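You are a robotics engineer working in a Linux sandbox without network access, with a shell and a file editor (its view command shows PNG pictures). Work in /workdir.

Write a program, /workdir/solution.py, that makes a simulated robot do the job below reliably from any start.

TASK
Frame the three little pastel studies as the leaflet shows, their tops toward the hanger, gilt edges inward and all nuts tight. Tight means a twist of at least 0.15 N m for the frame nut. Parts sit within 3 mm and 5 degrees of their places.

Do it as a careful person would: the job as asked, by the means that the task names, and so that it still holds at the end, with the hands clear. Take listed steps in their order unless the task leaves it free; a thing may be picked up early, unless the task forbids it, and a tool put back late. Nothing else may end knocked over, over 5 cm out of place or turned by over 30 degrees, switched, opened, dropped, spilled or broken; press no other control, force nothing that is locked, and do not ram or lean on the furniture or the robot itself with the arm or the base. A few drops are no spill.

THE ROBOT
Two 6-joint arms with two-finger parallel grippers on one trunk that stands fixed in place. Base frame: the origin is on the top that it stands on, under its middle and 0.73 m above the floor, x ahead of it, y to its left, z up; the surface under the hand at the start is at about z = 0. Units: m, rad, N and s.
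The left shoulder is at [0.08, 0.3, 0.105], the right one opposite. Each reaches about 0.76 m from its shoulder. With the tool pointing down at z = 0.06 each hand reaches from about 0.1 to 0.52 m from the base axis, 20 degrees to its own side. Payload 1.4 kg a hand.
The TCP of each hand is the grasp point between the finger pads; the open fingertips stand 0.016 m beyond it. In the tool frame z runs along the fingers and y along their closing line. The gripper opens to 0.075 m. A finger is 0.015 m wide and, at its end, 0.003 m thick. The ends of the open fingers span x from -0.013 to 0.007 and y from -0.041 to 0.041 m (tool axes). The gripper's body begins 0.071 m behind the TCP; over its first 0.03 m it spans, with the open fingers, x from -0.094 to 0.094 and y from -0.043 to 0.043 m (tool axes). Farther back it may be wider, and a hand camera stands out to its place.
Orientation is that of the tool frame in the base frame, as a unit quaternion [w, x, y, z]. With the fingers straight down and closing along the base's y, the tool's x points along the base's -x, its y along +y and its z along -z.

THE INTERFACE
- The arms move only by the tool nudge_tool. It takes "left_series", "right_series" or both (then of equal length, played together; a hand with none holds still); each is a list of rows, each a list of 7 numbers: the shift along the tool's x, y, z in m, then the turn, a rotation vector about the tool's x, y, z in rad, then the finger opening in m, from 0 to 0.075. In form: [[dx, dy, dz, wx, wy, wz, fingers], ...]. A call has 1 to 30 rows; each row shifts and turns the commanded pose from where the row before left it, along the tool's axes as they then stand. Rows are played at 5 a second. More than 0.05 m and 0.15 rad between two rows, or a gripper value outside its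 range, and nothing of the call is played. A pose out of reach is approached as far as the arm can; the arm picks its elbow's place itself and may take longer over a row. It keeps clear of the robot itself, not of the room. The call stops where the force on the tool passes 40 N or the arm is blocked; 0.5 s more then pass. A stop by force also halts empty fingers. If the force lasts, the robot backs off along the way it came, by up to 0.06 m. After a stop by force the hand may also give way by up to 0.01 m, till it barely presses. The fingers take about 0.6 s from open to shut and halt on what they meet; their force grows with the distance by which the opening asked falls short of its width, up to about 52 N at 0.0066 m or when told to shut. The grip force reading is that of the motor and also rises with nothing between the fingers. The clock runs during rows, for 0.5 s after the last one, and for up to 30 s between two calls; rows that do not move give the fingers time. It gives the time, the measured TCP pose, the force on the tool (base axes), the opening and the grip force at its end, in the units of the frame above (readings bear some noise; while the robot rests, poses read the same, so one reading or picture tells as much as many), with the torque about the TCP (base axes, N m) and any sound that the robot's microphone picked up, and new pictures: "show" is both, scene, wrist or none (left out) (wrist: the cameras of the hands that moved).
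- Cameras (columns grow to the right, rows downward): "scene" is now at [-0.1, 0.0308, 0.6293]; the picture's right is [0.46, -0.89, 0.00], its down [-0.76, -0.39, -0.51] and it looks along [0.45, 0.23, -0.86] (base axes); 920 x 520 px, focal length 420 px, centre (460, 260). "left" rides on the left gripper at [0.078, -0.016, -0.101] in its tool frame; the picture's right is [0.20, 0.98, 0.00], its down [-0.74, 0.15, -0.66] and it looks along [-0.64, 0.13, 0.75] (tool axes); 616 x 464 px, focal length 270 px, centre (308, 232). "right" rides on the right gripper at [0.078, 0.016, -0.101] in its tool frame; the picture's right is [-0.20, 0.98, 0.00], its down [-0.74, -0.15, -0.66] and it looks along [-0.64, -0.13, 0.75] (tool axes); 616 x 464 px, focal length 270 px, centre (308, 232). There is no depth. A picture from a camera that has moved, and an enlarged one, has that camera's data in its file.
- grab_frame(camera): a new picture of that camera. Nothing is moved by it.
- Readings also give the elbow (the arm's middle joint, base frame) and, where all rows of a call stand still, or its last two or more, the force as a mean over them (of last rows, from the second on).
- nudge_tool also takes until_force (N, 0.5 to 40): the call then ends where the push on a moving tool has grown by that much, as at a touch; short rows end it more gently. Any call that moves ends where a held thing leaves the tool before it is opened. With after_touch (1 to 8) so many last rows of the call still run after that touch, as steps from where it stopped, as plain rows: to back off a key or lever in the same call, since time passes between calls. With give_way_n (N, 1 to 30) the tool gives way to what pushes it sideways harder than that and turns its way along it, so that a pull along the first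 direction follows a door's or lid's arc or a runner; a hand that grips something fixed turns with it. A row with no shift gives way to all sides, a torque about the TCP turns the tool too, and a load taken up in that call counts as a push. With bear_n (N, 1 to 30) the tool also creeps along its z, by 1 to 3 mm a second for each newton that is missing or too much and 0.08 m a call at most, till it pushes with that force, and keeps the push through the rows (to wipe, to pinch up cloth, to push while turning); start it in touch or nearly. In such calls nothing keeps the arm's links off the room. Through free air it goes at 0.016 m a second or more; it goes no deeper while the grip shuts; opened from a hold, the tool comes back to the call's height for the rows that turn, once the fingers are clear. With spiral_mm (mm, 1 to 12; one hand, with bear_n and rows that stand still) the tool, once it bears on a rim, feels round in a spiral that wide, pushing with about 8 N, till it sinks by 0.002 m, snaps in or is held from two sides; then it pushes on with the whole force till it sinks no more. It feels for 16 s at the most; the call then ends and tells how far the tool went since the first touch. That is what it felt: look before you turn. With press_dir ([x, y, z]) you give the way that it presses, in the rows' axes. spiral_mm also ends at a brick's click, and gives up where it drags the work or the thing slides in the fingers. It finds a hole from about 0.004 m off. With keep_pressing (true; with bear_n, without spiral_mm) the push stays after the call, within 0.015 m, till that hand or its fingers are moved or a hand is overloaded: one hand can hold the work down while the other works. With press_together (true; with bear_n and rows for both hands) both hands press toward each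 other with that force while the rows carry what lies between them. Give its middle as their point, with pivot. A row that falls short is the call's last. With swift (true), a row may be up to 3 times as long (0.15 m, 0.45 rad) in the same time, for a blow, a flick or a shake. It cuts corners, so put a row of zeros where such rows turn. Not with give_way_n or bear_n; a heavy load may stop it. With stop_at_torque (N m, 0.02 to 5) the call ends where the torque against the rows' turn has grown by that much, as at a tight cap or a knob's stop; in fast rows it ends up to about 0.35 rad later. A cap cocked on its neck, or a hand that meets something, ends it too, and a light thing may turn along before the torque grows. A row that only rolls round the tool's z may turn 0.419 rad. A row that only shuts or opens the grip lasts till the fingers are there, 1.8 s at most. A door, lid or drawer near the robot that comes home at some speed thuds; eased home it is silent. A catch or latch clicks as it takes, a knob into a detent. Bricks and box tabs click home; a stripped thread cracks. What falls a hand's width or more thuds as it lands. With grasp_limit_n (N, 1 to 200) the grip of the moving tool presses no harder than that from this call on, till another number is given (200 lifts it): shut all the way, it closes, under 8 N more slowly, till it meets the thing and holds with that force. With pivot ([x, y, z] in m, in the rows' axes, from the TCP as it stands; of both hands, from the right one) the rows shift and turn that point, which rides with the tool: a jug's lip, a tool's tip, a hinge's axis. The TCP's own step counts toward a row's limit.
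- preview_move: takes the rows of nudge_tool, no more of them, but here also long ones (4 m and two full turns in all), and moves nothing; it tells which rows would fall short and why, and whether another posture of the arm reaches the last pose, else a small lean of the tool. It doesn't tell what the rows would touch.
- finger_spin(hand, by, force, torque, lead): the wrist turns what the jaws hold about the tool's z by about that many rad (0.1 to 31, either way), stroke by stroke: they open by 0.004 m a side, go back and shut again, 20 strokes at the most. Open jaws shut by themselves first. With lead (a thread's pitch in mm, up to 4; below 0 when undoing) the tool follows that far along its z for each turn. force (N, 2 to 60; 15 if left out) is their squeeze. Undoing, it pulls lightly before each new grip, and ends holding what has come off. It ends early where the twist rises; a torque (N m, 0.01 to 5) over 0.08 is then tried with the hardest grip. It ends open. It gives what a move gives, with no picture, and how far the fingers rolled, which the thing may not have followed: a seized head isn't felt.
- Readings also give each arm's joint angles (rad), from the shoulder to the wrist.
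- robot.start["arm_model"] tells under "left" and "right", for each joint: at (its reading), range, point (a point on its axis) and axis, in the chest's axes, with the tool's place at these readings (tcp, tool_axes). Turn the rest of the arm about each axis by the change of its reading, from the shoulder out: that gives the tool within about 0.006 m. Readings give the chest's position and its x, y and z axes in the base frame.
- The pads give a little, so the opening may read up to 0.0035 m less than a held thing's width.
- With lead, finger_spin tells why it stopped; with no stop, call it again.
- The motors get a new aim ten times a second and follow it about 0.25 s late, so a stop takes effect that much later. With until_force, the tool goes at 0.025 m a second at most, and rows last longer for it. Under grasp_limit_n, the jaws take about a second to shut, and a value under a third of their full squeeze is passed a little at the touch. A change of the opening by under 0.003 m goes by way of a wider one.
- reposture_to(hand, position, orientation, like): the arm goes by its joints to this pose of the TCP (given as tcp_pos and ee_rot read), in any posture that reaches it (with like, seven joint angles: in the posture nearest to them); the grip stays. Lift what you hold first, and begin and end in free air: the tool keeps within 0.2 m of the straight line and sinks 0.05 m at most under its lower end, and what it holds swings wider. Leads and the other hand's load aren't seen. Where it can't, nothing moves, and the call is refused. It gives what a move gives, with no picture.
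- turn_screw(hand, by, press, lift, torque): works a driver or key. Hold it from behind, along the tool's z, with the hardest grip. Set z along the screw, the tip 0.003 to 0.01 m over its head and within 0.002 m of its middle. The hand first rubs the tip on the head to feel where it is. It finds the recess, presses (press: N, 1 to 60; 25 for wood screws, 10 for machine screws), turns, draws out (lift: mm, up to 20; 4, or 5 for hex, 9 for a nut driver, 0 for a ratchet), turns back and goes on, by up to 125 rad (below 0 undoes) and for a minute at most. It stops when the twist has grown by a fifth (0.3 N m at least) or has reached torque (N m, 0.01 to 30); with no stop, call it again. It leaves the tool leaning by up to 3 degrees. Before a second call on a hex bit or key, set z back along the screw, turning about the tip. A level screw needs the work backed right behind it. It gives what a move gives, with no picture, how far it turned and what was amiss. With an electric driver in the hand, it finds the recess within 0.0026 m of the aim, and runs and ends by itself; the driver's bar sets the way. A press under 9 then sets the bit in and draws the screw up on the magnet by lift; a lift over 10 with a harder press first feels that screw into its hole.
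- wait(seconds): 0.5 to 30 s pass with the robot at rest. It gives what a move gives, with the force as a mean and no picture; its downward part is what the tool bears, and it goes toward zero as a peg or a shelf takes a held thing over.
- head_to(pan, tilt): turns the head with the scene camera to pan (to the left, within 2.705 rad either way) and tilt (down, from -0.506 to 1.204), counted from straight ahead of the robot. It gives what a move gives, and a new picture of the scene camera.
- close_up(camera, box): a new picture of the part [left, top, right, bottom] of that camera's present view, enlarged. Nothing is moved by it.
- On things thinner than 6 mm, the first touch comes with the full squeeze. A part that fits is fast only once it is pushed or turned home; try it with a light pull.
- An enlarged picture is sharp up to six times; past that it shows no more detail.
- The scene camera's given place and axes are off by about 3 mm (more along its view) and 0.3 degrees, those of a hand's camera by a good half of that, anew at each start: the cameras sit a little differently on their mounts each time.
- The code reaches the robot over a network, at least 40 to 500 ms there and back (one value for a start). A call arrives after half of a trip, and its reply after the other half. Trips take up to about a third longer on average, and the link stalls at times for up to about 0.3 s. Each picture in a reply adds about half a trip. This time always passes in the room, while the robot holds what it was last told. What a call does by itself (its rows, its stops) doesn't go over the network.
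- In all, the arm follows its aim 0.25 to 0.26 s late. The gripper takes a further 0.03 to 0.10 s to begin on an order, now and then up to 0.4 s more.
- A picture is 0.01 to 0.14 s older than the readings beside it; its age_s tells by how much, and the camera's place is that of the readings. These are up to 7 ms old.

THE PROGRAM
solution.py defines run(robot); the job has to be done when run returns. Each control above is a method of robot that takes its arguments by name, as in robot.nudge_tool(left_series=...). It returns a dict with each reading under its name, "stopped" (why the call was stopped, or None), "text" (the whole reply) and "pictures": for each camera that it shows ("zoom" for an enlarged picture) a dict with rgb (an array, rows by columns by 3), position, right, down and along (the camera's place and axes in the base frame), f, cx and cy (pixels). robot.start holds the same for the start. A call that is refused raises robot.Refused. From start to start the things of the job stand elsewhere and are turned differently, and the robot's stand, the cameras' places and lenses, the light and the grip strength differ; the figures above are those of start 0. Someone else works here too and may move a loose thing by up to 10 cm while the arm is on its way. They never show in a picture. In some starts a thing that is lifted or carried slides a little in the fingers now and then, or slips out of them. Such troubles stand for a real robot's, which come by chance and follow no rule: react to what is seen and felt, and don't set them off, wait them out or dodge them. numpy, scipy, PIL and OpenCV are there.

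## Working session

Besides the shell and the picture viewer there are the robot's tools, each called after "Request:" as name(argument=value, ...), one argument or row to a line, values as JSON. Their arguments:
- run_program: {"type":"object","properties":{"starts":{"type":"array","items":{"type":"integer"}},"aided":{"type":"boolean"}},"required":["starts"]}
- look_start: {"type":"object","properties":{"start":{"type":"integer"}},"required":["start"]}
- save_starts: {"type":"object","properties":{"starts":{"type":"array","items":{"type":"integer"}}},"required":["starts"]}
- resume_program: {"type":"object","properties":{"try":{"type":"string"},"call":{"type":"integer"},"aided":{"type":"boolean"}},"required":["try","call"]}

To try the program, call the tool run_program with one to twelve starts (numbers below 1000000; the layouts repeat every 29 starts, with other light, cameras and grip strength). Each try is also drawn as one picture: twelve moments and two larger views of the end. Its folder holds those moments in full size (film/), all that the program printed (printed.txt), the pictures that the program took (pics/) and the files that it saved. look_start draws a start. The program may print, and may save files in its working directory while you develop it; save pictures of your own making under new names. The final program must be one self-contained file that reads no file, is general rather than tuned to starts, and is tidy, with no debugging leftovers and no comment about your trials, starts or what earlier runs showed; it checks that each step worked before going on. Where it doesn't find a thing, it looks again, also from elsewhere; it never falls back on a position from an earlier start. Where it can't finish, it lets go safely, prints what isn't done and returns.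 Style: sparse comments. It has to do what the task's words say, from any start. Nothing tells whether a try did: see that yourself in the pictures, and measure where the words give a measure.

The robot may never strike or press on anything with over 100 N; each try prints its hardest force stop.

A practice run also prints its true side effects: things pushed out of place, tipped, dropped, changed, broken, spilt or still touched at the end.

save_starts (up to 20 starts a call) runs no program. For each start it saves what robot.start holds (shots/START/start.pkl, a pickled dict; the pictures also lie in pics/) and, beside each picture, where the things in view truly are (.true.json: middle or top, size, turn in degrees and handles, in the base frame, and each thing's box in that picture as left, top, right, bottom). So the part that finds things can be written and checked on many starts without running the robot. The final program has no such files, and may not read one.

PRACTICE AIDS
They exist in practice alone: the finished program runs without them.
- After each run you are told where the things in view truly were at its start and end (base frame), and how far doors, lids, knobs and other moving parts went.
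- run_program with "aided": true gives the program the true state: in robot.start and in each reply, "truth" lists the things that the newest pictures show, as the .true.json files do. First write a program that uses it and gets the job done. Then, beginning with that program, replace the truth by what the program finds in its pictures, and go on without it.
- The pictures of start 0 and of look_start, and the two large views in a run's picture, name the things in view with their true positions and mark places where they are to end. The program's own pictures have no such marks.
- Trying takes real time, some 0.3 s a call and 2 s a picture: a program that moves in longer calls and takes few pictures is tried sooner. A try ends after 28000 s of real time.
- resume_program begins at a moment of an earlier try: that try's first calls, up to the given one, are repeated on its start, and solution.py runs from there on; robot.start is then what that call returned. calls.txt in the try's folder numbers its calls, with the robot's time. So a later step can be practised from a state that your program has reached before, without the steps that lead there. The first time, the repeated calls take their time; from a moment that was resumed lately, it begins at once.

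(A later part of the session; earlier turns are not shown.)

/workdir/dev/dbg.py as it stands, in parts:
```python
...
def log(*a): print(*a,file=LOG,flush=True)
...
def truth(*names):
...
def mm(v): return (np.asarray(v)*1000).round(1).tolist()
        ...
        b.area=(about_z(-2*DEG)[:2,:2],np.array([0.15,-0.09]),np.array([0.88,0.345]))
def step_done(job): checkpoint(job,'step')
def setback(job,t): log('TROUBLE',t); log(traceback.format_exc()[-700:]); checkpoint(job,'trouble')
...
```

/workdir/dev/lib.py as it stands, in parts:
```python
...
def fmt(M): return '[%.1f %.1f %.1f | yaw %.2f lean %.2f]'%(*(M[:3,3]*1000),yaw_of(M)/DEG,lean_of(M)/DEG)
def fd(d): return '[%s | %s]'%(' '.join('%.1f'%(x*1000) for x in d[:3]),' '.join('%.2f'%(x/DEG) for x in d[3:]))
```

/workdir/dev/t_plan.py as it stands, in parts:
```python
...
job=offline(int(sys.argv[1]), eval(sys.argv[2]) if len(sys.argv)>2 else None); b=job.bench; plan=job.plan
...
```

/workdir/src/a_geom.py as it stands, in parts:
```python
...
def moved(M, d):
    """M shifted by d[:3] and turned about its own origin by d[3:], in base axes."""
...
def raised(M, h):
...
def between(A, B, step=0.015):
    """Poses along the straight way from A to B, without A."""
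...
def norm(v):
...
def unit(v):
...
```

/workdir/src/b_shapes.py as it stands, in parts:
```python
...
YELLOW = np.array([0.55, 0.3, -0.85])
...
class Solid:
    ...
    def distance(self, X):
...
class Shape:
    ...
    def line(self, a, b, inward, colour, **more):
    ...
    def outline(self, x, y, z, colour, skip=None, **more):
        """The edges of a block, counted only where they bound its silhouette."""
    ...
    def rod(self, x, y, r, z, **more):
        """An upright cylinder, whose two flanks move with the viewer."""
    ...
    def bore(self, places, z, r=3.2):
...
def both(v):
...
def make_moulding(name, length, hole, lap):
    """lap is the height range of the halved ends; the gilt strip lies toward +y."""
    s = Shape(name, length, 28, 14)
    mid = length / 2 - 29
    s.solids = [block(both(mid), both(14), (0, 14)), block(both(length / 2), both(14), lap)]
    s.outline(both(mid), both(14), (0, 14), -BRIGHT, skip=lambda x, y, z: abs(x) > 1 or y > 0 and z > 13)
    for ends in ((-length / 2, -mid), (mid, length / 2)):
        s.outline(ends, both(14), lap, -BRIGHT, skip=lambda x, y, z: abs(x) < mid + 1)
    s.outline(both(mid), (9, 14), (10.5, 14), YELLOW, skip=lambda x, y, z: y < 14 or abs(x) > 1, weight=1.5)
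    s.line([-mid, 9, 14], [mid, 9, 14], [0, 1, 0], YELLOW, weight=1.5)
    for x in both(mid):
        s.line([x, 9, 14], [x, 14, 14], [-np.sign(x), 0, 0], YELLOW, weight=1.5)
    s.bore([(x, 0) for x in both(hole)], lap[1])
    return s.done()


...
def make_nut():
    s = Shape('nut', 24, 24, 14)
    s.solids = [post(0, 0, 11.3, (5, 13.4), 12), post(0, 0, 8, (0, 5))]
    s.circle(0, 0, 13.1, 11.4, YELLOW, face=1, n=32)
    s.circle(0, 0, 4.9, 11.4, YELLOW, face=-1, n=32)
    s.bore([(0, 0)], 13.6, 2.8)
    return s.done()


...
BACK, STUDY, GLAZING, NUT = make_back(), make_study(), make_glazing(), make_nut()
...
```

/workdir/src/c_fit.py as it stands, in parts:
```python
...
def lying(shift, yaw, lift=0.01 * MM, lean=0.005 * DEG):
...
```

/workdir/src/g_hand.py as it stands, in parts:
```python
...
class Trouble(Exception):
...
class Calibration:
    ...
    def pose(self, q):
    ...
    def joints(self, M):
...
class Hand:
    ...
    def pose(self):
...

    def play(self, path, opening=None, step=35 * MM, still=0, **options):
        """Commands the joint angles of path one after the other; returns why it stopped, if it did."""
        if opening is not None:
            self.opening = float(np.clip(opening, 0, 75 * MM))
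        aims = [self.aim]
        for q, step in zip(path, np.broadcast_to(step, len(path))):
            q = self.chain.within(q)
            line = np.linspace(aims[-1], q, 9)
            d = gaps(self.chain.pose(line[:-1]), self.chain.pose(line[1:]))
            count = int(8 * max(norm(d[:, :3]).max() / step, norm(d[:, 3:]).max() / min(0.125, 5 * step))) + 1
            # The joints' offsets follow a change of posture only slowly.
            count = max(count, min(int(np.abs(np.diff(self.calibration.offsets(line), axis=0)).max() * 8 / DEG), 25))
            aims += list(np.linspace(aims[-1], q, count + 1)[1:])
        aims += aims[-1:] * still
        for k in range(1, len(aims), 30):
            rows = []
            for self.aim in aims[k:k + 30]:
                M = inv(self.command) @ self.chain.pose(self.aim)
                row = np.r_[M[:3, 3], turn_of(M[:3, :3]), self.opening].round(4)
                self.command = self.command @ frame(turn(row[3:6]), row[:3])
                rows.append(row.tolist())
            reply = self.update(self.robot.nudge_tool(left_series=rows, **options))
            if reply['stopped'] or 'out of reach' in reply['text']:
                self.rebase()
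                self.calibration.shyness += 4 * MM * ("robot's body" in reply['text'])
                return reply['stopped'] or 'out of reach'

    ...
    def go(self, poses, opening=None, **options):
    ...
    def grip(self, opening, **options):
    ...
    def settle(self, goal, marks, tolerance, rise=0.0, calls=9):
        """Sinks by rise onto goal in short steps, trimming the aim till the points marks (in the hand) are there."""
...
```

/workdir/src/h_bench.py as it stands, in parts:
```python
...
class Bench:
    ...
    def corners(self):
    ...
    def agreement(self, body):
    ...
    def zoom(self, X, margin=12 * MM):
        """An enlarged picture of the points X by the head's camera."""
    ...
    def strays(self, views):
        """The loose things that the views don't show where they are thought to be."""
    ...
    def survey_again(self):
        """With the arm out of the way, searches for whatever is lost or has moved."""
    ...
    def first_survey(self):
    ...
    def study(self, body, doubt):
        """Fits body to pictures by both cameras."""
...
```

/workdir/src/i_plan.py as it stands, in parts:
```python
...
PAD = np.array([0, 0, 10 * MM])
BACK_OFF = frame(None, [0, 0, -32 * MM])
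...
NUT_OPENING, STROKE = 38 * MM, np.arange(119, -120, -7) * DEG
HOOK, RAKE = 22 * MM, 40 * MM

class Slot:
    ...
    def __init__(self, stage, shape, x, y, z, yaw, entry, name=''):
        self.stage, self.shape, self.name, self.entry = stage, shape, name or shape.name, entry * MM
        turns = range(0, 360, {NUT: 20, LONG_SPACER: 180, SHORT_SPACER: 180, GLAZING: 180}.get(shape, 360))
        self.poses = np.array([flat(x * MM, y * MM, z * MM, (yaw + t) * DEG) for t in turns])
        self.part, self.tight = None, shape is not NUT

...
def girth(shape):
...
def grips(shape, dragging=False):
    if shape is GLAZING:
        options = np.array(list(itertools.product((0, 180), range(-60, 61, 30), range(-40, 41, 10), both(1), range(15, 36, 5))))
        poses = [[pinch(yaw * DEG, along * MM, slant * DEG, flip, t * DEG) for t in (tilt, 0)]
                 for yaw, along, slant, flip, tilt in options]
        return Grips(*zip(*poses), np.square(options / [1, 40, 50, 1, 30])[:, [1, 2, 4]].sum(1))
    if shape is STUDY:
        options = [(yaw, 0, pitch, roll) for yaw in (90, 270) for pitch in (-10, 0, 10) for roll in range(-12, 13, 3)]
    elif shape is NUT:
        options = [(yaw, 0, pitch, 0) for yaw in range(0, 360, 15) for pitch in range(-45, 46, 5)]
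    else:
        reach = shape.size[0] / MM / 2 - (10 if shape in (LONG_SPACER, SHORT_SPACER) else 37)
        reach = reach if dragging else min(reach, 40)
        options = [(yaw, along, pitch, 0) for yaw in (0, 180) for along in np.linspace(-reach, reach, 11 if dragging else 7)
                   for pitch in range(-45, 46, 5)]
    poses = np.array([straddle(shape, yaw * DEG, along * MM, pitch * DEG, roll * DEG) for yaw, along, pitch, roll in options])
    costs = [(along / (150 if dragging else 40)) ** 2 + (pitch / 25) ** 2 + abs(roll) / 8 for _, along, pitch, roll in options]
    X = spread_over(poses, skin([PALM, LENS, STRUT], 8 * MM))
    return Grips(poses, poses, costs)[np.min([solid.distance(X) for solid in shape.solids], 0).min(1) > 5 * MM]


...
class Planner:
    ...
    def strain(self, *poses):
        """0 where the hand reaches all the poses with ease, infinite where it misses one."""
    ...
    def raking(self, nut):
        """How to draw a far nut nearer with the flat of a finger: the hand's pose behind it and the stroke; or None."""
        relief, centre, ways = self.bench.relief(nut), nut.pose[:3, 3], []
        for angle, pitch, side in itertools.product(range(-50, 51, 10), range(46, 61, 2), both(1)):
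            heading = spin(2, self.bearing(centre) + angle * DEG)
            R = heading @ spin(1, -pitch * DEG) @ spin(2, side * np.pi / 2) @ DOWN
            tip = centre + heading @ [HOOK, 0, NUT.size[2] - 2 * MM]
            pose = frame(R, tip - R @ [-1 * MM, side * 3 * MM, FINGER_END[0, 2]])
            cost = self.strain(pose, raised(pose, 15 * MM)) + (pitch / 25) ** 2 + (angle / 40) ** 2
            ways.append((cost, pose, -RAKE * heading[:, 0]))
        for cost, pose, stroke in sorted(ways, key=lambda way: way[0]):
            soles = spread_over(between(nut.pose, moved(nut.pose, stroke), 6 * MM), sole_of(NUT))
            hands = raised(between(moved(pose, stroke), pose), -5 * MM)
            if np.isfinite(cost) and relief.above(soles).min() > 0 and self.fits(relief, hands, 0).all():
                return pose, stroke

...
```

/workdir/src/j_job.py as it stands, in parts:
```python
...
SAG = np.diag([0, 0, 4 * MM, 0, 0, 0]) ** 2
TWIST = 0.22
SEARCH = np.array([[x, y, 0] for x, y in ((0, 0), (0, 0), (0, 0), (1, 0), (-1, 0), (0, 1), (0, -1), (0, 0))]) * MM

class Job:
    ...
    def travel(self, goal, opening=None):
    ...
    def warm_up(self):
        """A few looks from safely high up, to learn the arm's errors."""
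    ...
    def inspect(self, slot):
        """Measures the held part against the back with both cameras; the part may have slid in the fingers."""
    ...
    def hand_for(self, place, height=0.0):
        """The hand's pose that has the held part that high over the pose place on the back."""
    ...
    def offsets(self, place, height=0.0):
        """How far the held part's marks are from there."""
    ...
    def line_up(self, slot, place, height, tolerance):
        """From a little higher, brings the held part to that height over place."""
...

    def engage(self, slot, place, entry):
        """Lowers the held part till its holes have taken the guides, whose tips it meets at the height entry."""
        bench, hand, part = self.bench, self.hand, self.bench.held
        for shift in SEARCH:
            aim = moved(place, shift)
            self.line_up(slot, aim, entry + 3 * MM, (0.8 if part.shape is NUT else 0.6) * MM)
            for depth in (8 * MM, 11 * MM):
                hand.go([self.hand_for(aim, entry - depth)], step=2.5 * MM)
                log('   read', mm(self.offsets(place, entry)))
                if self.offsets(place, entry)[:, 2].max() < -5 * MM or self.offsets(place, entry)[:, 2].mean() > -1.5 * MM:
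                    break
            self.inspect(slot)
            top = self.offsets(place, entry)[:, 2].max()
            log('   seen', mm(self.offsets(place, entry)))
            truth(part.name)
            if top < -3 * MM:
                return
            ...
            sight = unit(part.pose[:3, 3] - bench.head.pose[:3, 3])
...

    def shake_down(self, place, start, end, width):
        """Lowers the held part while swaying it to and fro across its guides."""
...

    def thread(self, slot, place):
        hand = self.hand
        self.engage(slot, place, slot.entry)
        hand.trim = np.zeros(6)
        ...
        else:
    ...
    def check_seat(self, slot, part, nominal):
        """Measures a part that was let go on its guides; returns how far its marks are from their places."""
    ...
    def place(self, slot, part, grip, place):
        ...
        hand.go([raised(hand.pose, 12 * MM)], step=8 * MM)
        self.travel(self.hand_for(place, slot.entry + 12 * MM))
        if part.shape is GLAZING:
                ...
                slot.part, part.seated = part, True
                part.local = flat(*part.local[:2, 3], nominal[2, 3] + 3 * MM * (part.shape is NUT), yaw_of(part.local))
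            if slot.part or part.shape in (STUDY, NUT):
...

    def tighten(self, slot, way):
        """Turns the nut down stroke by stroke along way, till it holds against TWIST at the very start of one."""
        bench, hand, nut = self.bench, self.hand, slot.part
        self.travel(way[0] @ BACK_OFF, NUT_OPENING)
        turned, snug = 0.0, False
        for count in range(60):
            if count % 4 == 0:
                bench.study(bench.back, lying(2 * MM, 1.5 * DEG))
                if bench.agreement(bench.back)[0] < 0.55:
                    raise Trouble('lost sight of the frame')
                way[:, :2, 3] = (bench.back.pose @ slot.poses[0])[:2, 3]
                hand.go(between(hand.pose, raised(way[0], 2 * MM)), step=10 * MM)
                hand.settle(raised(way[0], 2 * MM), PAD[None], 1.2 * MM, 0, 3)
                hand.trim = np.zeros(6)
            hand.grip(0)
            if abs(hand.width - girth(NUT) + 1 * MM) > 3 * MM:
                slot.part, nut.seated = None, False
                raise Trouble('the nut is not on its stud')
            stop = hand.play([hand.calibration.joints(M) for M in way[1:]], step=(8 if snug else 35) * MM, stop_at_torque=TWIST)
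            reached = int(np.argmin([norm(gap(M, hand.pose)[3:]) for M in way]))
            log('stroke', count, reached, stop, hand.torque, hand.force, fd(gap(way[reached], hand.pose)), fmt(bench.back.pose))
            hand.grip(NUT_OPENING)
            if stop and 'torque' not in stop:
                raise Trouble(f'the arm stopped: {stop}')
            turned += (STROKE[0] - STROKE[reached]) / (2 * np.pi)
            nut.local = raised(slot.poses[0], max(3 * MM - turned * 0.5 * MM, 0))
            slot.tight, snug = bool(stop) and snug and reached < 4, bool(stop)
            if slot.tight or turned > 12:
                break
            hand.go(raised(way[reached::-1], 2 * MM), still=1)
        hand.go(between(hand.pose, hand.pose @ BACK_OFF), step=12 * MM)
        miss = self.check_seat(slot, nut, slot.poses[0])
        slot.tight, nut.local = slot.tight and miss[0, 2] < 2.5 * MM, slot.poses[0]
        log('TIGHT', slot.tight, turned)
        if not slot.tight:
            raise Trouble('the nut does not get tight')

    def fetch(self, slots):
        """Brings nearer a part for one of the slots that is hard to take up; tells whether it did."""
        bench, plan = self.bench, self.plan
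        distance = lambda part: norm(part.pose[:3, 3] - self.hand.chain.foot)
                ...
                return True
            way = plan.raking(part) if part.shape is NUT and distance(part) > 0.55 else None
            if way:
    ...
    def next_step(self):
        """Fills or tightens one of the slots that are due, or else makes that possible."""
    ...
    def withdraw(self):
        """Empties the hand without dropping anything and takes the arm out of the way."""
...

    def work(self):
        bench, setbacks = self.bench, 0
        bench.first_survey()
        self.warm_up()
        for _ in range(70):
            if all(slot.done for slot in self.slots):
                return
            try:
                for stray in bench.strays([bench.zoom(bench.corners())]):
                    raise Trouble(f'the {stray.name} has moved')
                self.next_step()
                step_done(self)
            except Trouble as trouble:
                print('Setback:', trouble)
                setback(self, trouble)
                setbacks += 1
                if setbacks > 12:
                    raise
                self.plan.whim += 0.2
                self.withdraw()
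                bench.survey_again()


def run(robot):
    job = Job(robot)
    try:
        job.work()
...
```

```bash
cd /workdir; python3 - <<'E'
def sub(f,*pairs):
    s=open(f).read()
    for a,b in zip(pairs[::2],pairs[1::2]):
        assert s.count(a)==1,(f,a,s.count(a))
        s=s.replace(a,b)
    open(f,'w').write(s)
open('dev/ed.py','w').write('''def sub(f,*pairs):
    f='/workdir/src/'+f; s=open(f).read()
    for a,b in zip(pairs[::2],pairs[1::2]):
        assert s.count(a)==1,(f,a,s.count(a))
        s=s.replace(a,b)
    open(f,'w').write(s)
def swap(f,start,end,text):
    f='/workdir/src/'+f; s=open(f).read(); a=s.index(start); b=s.index(end,a+1) if end else len(s)
    open(f,'w').write(s[:a]+text+s[b:])
''')
E
cd dev; python3 - <<'E'
from ed import *
sub('b_shapes.py','''    s.outline(both(mid), (9, 14), (10.5, 14), YELLOW, skip=lambda x, y, z: y < 14 or abs(x) > 1, weight=1.5)
    s.line([-mid, 9, 14], [mid, 9, 14], [0, 1, 0], YELLOW, weight=1.5)
''','''    s.outline(both(mid), (9, 14.2), (11.2, 14), YELLOW, skip=lambda x, y, z: y < 14 or abs(x) > 1, weight=1.5)
    s.line([-mid, 8.7, 14], [mid, 8.7, 14], [0, 1, 0], YELLOW, weight=1.5)
''',"    s.bore([(0, 0)], 13.6, 2.8)\n","    s.rod(0, 0, 11.3, (4, 14))\n    s.bore([(0, 0)], 13.6, 2.8)\n")
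sub('i_plan.py','''        options = [(yaw, 0, pitch, 0) for yaw in range(0, 360, 15) for pitch in range(-45, 46, 5)]
''','''        pitches = range(-35, 36, 5) if dragging else range(-15, 16, 5)
        options = [(yaw, -pitch / 10, pitch, 0) for yaw in range(0, 360, 15) for pitch in pitches]
''',"HOOK, RAKE = 22 * MM, 40 * MM","HOOK = 22 * MM",
'''        for angle, pitch, side in itertools.product(range(-50, 51, 10), range(46, 61, 2), both(1)):''',
'''        for angle, pitch, side, length in itertools.product(range(-60, 61, 10), range(46, 61, 2), both(1), (70, 45, 25)):''',
'''            cost = self.strain(pose, raised(pose, 15 * MM)) + (pitch / 25) ** 2 + (angle / 40) ** 2
            ways.append((cost, pose, -RAKE * heading[:, 0]))
''','''            cost = self.strain(pose, raised(pose, 15 * MM)) + (pitch / 25) ** 2 + (angle / 40) ** 2 - length / 40
            ways.append((cost, pose, -length * MM * heading[:, 0]))
''',"self.part, self.tight = None, shape is not NUT","self.part, self.tight, self.turns = None, shape is not NUT, 0.0")
sub('g_hand.py','''    def play(self, path, opening=None, step=35 * MM, still=0, **options):''','''    def play(self, path, opening=None, step=35 * MM, still=0, **options):''',
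'''        aims = [self.aim]
''','''        aims, angle = [self.aim], 0.4 if options.get('swift') else 0.125
''',"min(0.125, 5 * step)","min(angle, 40 * angle * step)")
swap('j_job.py','    def engage(','    def shake_down(','''    def touch_down(self, slot, place, shift, height, tolerance):
        """Lowers the held part, that far off place, onto its guides; returns how high over their tips it then is."""
        entry, aim = slot.entry, moved(place, shift)
        self.line_up(slot, aim, entry + height, tolerance)
        for depth in (8 * MM, 12 * MM):
            self.hand.go([self.hand_for(aim, entry - depth)], step=2.5 * MM)
            heights = self.offsets(place, entry)[:, 2]
            log('   read', mm(self.offsets(place, entry)))
            if heights.max() < -5 * MM and height < 5 * MM or heights.mean() > -1.5 * MM:
                break
        if slot.shape is NUT and heights.max() > -4 * MM and height < 5 * MM:
            self.shake_down(aim, entry - 7 * MM, entry - 9 * MM, 2.5 * MM)
            log('   swayed', mm(self.offsets(place, entry)))
        self.inspect(slot)
        log('   seen', mm(self.offsets(place, entry)))
        truth(slot.name)
        return self.offsets(place, entry)[:, 2].max()

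    def lift_off(self, camera, error):
        """Lifts the held part off a guide's tip, which has told how much farther from camera it is than was thought."""
        hand, part = self.hand, self.bench.held
        sight = unit(part.pose[:3, 3] - camera[:3, 3])
        part.pose = moved(part.pose, sight / max(-sight[2], 0.4) * error)
        self.hold, hand.trim = part.local, np.zeros(6)
        hand.go([raised(hand.pose, 8 * MM)], step=4 * MM)

    def engage(self, slot, place):
        """Lowers the held part till its holes have taken the guides."""
        bench, hand = self.bench, self.hand
        if slot.shape is NUT:
            # Only the hand's camera sees a nut; set down beside its bore, it feels the height of the stud.
            top = self.touch_down(slot, place, 5 * MM * (inv(bench.back.pose) @ hand.pose)[:3, 1], 8 * MM, 1.5 * MM)
            if top < -8 * MM:
                raise Trouble('the nut is not over its stud')
            self.lift_off(hand.pose @ hand.lens, top)
        for shift in SEARCH:
            top = self.touch_down(slot, place, shift, 3 * MM, (0.8 if slot.shape is NUT else 0.6) * MM)
            if top < -3.3 * MM:
                return
            self.lift_off(hand.pose @ hand.lens if slot.shape is NUT else bench.head.pose,
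                          0.7 * np.clip(top + 0.5 * MM, -3 * MM, 3 * MM))
        raise Trouble(f'the {slot.name} does not go on')

''')
sub('j_job.py',"self.engage(slot, place, slot.entry)","self.engage(slot, place)",
"nominal[2, 3] + 3 * MM * (part.shape is NUT)","nominal[2, 3] + NUT_RUN * (part.shape is NUT)",
"TWIST = 0.22\n","TWIST, NUT_RUN, PITCH = 0.22, 5 * MM, 0.8 * MM\n",
"self.travel(self.hand_for(place, slot.entry + 12 * MM))","self.travel(self.hand_for(place, slot.entry + (16 if part.shape is NUT else 12) * MM))")
swap('j_job.py','    def tighten(','    def fetch(','''    def tighten(self, slot, way):
        """Turns the nut down stroke by stroke along way, till it holds against TWIST at the very start of one."""
        bench, hand, nut = self.bench, self.hand, slot.part
        self.travel(way[0] @ BACK_OFF, NUT_OPENING)
        first, snug = slot.turns, False
        for count in range(60):
            if count % 5 == 0:
                bench.study(bench.back, lying(2 * MM, 1.5 * DEG))
                if bench.agreement(bench.back)[0] < 0.55:
                    raise Trouble('lost sight of the frame')
                way[:, :2, 3] = (bench.back.pose @ slot.poses[0])[:2, 3]
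                hand.go(between(hand.pose, raised(way[0], 2 * MM)), step=10 * MM)
                hand.settle(raised(way[0], 2 * MM), PAD[None], 1.2 * MM, 0, 3)
                hand.trim = np.zeros(6)
            hand.grip(0)
            if abs(hand.width - girth(NUT) + 1 * MM) > 3.5 * MM:
                slot.part, nut.seated = None, False
                raise Trouble('the nut is not on its stud')
            free = not snug and slot.turns < 5
            stop = hand.play([hand.calibration.joints(M) for M in (way[:0:-2][::-1] if free else way[1:])],
                             step=(8 if snug else 35) * MM, stop_at_torque=TWIST, swift=free)
            reached = int(np.argmin([norm(gap(M, hand.pose)[3:]) for M in way]))
            log('stroke', count, reached, stop, hand.torque, hand.force, fd(gap(way[reached], hand.pose)), fmt(bench.back.pose))
            hand.grip(NUT_OPENING)
            if stop and 'torque' not in stop:
                raise Trouble(f'the arm stopped: {stop}')
            slot.turns += (STROKE[0] - STROKE[reached]) / (2 * np.pi)
            nut.local = raised(slot.poses[0], max(NUT_RUN - slot.turns * PITCH, 0))
            slot.tight, snug = bool(stop) and snug and reached < 4, bool(stop)
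            if slot.tight or slot.turns > first + 12:
                break
            hand.go(raised(way[:reached + 1:3][::-1], 2 * MM), still=1, swift=True)
        hand.go(between(hand.pose, hand.pose @ BACK_OFF), step=12 * MM)
        if slot.tight and slot.turns * PITCH < 0.8 * NUT_RUN:
            slot.tight = self.check_seat(slot, nut, slot.poses[0])[0, 2] < 2.5 * MM
        log('TIGHT', slot.tight, slot.turns)
        if not slot.tight:
            raise Trouble('the nut does not get tight')
        nut.local = slot.poses[0]

''')
swap('j_job.py','    def work(','\n\ndef run(','''    def work(self):
        bench, setbacks = self.bench, 0
        bench.first_survey()
        self.warm_up()
        for _ in range(90):
            if all(slot.done for slot in self.slots):
                return
            try:
                if setbacks:
                    self.withdraw()
                    bench.survey_again()
                for stray in bench.strays([bench.zoom(bench.corners())]):
                    raise Trouble(f'the {stray.name} has moved')
                self.next_step()
                step_done(self)
                setbacks = 0
            except Trouble as trouble:
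                print('Setback:', trouble)
                setback(self, trouble)
                setbacks += 1
                if setbacks > 6:
                    raise
            self.plan.whim = 0.01 + 0.3 * setbacks
''')
sub('j_job.py',"distance(part) > 0.55 else None","distance(part) > 0.48 else None")
E
python3 - <<'E'
s=open('/workdir/dev/dbg.py').read()
s=s.replace("def step_done(job)","    for s in job.slots: s.turns=getattr(s,'turns',0.0)\ndef step_done(job)")
open('/workdir/dev/dbg.py','w').write(s)
E
python3 t_plan.py 6 | tail -16
```

```text
PLAN place short moulding 0.19939204295403937 [14.2 -0.0 20.5 | yaw 180.00 lean 175.00] [-125.0 0.0 33.0 | yaw -90.00 lean 0.00]
PLAN place nut 0.0 [0.0 0.0 21.5 | yaw 0.00 lean 180.00] [-125.0 -68.0 47.0 | yaw -120.00 lean 0.00]
PLAN tighten [-125.0 -68.0 47.0 | yaw 0.00 lean 0.00] 25
PLAN place nut 0.16062500000000002 [0.4 -0.6 21.8 | yaw -60.00 lean 170.00] [125.0 68.0 47.0 | yaw 40.00 lean 0.00]
PLAN tighten [125.0 68.0 47.0 | yaw 0.00 lean 0.00] 14
PLAN rake [706.0 202.0 9.0 | yaw 178.00 lean 0.00] [717.9 201.2 35.0 | yaw 81.38 lean 134.00] [-69.2, 10.5, -0.0]
PLAN fetch nut [636.8 212.5 9.0 | yaw 178.00 lean 0.00] [525.7 216.3 9.0 | yaw 178.00 lean 0.00] [1.9 -0.5 22.2 | yaw 165.00 lean 150.00]
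PLAN place nut 0.07197137822124922 [0.2 0.3 21.7 | yaw 60.00 lean 175.00] [125.0 -68.0 47.0 | yaw 100.00 lean 0.00]
PLAN tighten [125.0 -68.0 47.0 | yaw 0.00 lean 0.00] 25
PLAN rake [766.0 200.0 9.0 | yaw 178.00 lean 0.00] [775.0 198.1 32.6 | yaw 71.95 lean 122.00] [-66.6, 21.7, -0.0]
PLAN rake [699.4 221.7 9.0 | yaw 178.00 lean 0.00] [711.3 221.2 35.0 | yaw 83.03 lean 134.00] [-69.5, 8.5, -0.0]
PLAN fetch nut [630.0 230.2 9.0 | yaw 178.00 lean 0.00] [515.1 259.0 9.0 | yaw 178.00 lean 0.00] [2.0 -0.0 22.2 | yaw 180.00 lean 150.00]
PLAN place nut 0.08596824088480741 [0.1 0.4 21.7 | yaw 75.00 lean 175.00] [-125.0 68.0 47.0 | yaw 160.00 lean 0.00]
PLAN tighten [-125.0 68.0 47.0 | yaw 0.00 lean 0.00] 13
DONE 30
total 13s, 247 MB
```

```bash
cd /workdir; ls; wc -l src/* dev/*.py; cat solution.py; cat dev/dbg.py; cat dev/lib.py; nproc; free -m
```

```text
dev
pics
runs
shots
solution.py
src
start0
   104 src/a_geom.py
   219 src/b_shapes.py
   223 src/c_fit.py
    86 src/d_arm.py
    71 src/e_room.py
   136 src/f_find.py
   169 src/g_hand.py
   179 src/h_bench.py
   375 src/i_plan.py
   482 src/j_job.py
    10 dev/ana.py
   101 dev/dbg.py
     9 dev/ed.py
    16 dev/fake.py
    46 dev/kin.py
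    32 dev/lib.py
    17 dev/mont.py
    29 dev/mv.py
     7 dev/mv2.py
    10 dev/off.py
     9 dev/surv.py
    25 dev/t_a.py
    16 dev/t_b.py
    32 dev/t_c.py
    31 dev/t_d.py
    17 dev/t_e.py
    17 dev/t_f.py
    23 dev/t_find.py
    18 dev/t_g.py
    41 dev/t_glz.py
    29 dev/t_h.py
     7 dev/t_i.py
    40 dev/t_m.py
    31 dev/t_nut.py
    18 dev/t_plan.py
    26 dev/vis.py
  2701 total
import sys; sys.path.insert(0,'/workdir/dev')
from dbg import *
def run(robot):
    robot=begin(robot)
    job=resume(robot,('036_start6',554))
    steps(job,20)
    job.withdraw()
"""dev hooks: logging, overlays, checkpoints"""
import lib
from lib import *
import os, copyreg
LOG=open('log.txt','w')
def log(*a): print(*a,file=LOG,flush=True)
lib.log=log
class Spy:
    def __init__(s,robot): s.r=robot; s.start=robot.start; s.Refused=robot.Refused; s.n=0; s.truth=robot.start.get('truth'); s.last=None; s.pics=0
    def __getattr__(s,name):
        def call(**kw):
            r=getattr(s.r,name)(**kw); s.n+=1; s.last=r; s.pics+=len(r.get('pictures') or {})
            if r.get('truth'): s.truth=r['truth']
            extra=[l for l in r['text'].split('\n') if l.strip() and not l.startswith(('left_','right_','clock','chest','head','left joints','right joints'))]
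            if name not in('grab_frame','close_up') and (r['stopped'] or extra): log('   #%d'%s.n,name,'stopped=',r['stopped'],' / '.join(extra)[:400])
            return r
        return call
SPY=[None]
_fit=lib.fit
def fit2(views,fitted,bodies,priors,reach,tries=0):
    before={b:b.local.copy() for b in priors}
    cov=_fit(views,fitted,bodies,priors,reach,tries)
    if sys._getframe(1).f_code.co_name=='search': return cov
    n=SPY[0].n
    log(' fit#%d %s reach %.0f'%(n,sys._getframe(1).f_code.co_name,reach*1e3),' '.join('%s:%.2f/%d'%(b.name[:1]+b.name.split()[-1][:3],b.support,b.seen) for b in fitted if b.seen>8))
    if len(priors)<6:
        for k,b in enumerate(priors):
            log('     ',b.name,'moved',fd(gap(b.pose@inv(b.local)@before[b],b.pose)),'sd',fd(np.sqrt(np.diag(cov))[6*k:6*k+6]),fmt(b.pose))
    for k,v in enumerate(views):
        Image.fromarray(draw(v,fitted,bodies,1.5 if v.rgb.shape[1]<700 else 1)).save('f%03d_%d.jpg'%(n,k),quality=88)
    return cov
import sys
lib.fit=fit2
SHAPES={s.name:s for s in (BACK,STUDY,GLAZING,NUT,LEAFLET,REST,LONG_SPACER,SHORT_SPACER,LONG_MOULDING,SHORT_MOULDING)}
class P(pickle.Pickler):
    def persistent_id(s,o):
        if isinstance(o,Shape): return o.name
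        if isinstance(o,Spy): return 'robot'
def checkpoint(job,tag):
    P(open('ck_%03d.pkl'%SPY[0].n,'wb')).dump(job); log('CHECKPOINT',SPY[0].n,tag,'t=%.0f'%(SPY[0].last or {}).get('clock',0),'pics',SPY[0].pics)
def restore(path,robot):
    class U(pickle.Unpickler):
        def persistent_load(s,i): return robot if i=='robot' else SHAPES[i]
    robot.n=int(path.split('ck_')[1][:-4])
    return U(open(path,'rb')).load()
def begin(robot):
    SPY[0]=Spy(robot); return SPY[0]
def truth(*names):
    log('  truth',[(t['name'][-12:],t['centre'],t['yaw'],t['tilt']) for t in SPY[0].truth or [] if any(n in t['name'] for n in names)])
lib.truth=truth
MOVES=open('moves.txt','w')
_play=Hand.play
def play2(self,path,opening=None,**kw):
    a0,q0=self.aim,self.q
    r=_play(self,path,opening,**kw)
    prev=path[-2] if len(path)>1 else a0
    print(json.dumps(dict(n=SPY[0].n,a0=list(a0),q0=list(q0),prev=list(prev),a=list(self.aim),q=list(self.q),f=list(self.force),t=list(self.torque),w=self.width,step=kw.get('step',0.035),by=sys._getframe(2).f_code.co_name+'/'+sys._getframe(3).f_code.co_name)),file=MOVES,flush=True)
    return r
Hand.play=play2
import traceback
def steps(job,n,until=None):
    for k in range(n):
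        open_=[s for s in job.slots if not s.done]
        if not open_ or until is not None and open_[0].stage>until: break
        try: job.next_step()
        except Trouble as t:
            log('TROUBLE',t); log(traceback.format_exc()[-600:]); checkpoint(job,'trouble'); return
        checkpoint(job,'step')
def measure(job,tag):
    b=job.bench; h=b.hand; cal=h.calibration
    pic=b.robot.grab_frame(camera='left')['pictures']['left']; v=b.wrist_view(pic)
    q0=h.chain.joints(camera_pose(pic)@inv(h.lens))[0]
    h.body.pose=cal.pose(q0); J=cal.slopes(q0)[:,:6]; D=loose(2*MM,0.5*DEG)+J@np.diag(np.array([.5,2,2,3,1,1])*DEG)**2@J.T
    ps=[p for p in b.parts if not p.rides(h.body)]
    fit([v],ps,b.known(),{h.body:D},35*MM,6000)
    q=cal.solve(h.pose)[0]
    sup=sum(p.support*p.seen for p in ps)/sum(p.seen for p in ps)
    log('M',tag,'q',(q0/DEG).round(1),'true-read',((q-q0)/DEG).round(2),fd(gap(cal.pose(q0),h.pose)),'sup %.2f'%sup,'F',h.force,h.torque); h.body.pose=cal.pose(h.q)
def resume(robot,*paths):
    q=np.array(robot.start['left_joint angles'])[JOINTS]
    for p in paths:
        job=restore('/workdir/runs/%s/ck_%03d.pkl'%p,robot)
        if norm(job.hand.q-q)<0.012: log("resumed",p); upgrade(job); return job
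    raise Exception('no checkpoint')
def mm(v): return (np.asarray(v)*1000).round(1).tolist()
lib.mm=mm

def upgrade(job):
    c=job.hand.calibration
    if not hasattr(c,'shyness'): c.shyness=4*MM
    b=job.bench
    if not hasattr(b,'parking'):
        b.parking=np.r_[-1.0,0.447,1.33,1.382,1.566,0.009]; job.plan.whim=0.01; job.origin=None
        for p in b.known(): p.askew=False; p.seated=any(s.part is p for s in job.slots)
        old=job.slots; job.slots=make_slots()
        for s,o in zip(job.slots,old): s.part=o.part
        b.area=(about_z(-2*DEG)[:2,:2],np.array([0.15,-0.09]),np.array([0.88,0.345]))
    for s in job.slots: s.turns=getattr(s,'turns',0.0)
def step_done(job): checkpoint(job,'step')
def setback(job,t): log('TROUBLE',t); log(traceback.format_exc()[-700:]); checkpoint(job,'trouble')
lib.step_done,lib.setback=step_done,setback
import glob, json, pickle, time
for _f in sorted(glob.glob('/workdir/src/[a-z]_*.py')):
    exec(compile(open(_f).read(),_f,'exec'))
from PIL import Image
np.set_printoptions(precision=4,suppress=True,linewidth=200)
def save(a,n='/tmp/m.png'): Image.fromarray(np.clip(a,0,255).astype(np.uint8)).save(n)
def load(path):
    p=json.load(open(path.replace('.png','')+'.json')); p={k:(np.array(v) if isinstance(v,list) else v) for k,v in p.items()}
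    p['rgb']=np.array(Image.open(path.replace('.png','')+'.png').convert('RGB')); return p
def draw(view,fitted,bodies,k=1,gamma=0.8):
    im=cv2.resize((255*(view.rgb/255.)**gamma).astype(np.uint8),None,fx=k,fy=k,interpolation=cv2.INTER_CUBIC)
    for b in fitted:
        e=edge_evidence(view,b,bodies,2*MM)
        if not e: continue
        uv=view.project(e['X']); ok=((e['strength']*np.exp(-0.5*(e['at']/1.3)**2)).max(1))>0.2
        for (u,v),o in zip(uv,ok): cv2.circle(im,(int(((u+.5)*k-.5)*16),int(((v+.5)*k-.5)*16)),14,(0,255,0) if o else (255,0,0),-1,cv2.LINE_AA,4)
    return im
SH={'frame back':BACK,'long spacer':LONG_SPACER,'short spacer':SHORT_SPACER,'long moulding':LONG_MOULDING,'short moulding':SHORT_MOULDING,'glazing sheet':GLAZING,'frame nut':NUT}
def truth_bodies(things):
    out=[]
    for t in things:
        s=SH.get(t['name'],STUDY if 'study' in t['name'] else None)
        if s is None: continue
        yaw=t['yaw']*DEG+(np.pi if s in (BACK,STUDY) else 0)
        M=flat(t['centre'][0],t['centre'][1],t['foot_top_z'][0],yaw)
        if s is BACK: M=M@frame(None,[0,0.0115,0])
        out.append(Body(s,M,t['name']))
    return out
def qpose(r,h='left'):
    q=r[h+'_ee_rot']; return frame(Rotation.from_quat([q[1],q[2],q[3],q[0]]).as_matrix(),r[h+'_tcp_pos'])
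def fmt(M): return '[%.1f %.1f %.1f | yaw %.2f lean %.2f]'%(*(M[:3,3]*1000),yaw_of(M)/DEG,lean_of(M)/DEG)
def fd(d): return '[%s | %s]'%(' '.join('%.1f'%(x*1000) for x in d[:3]),' '.join('%.2f'%(x/DEG) for x in d[3:]))
2
               total        used        free      shared  buff/cache   available
Mem:            3984         329        3569          13         310        3655
Swap:              0           0           0
```

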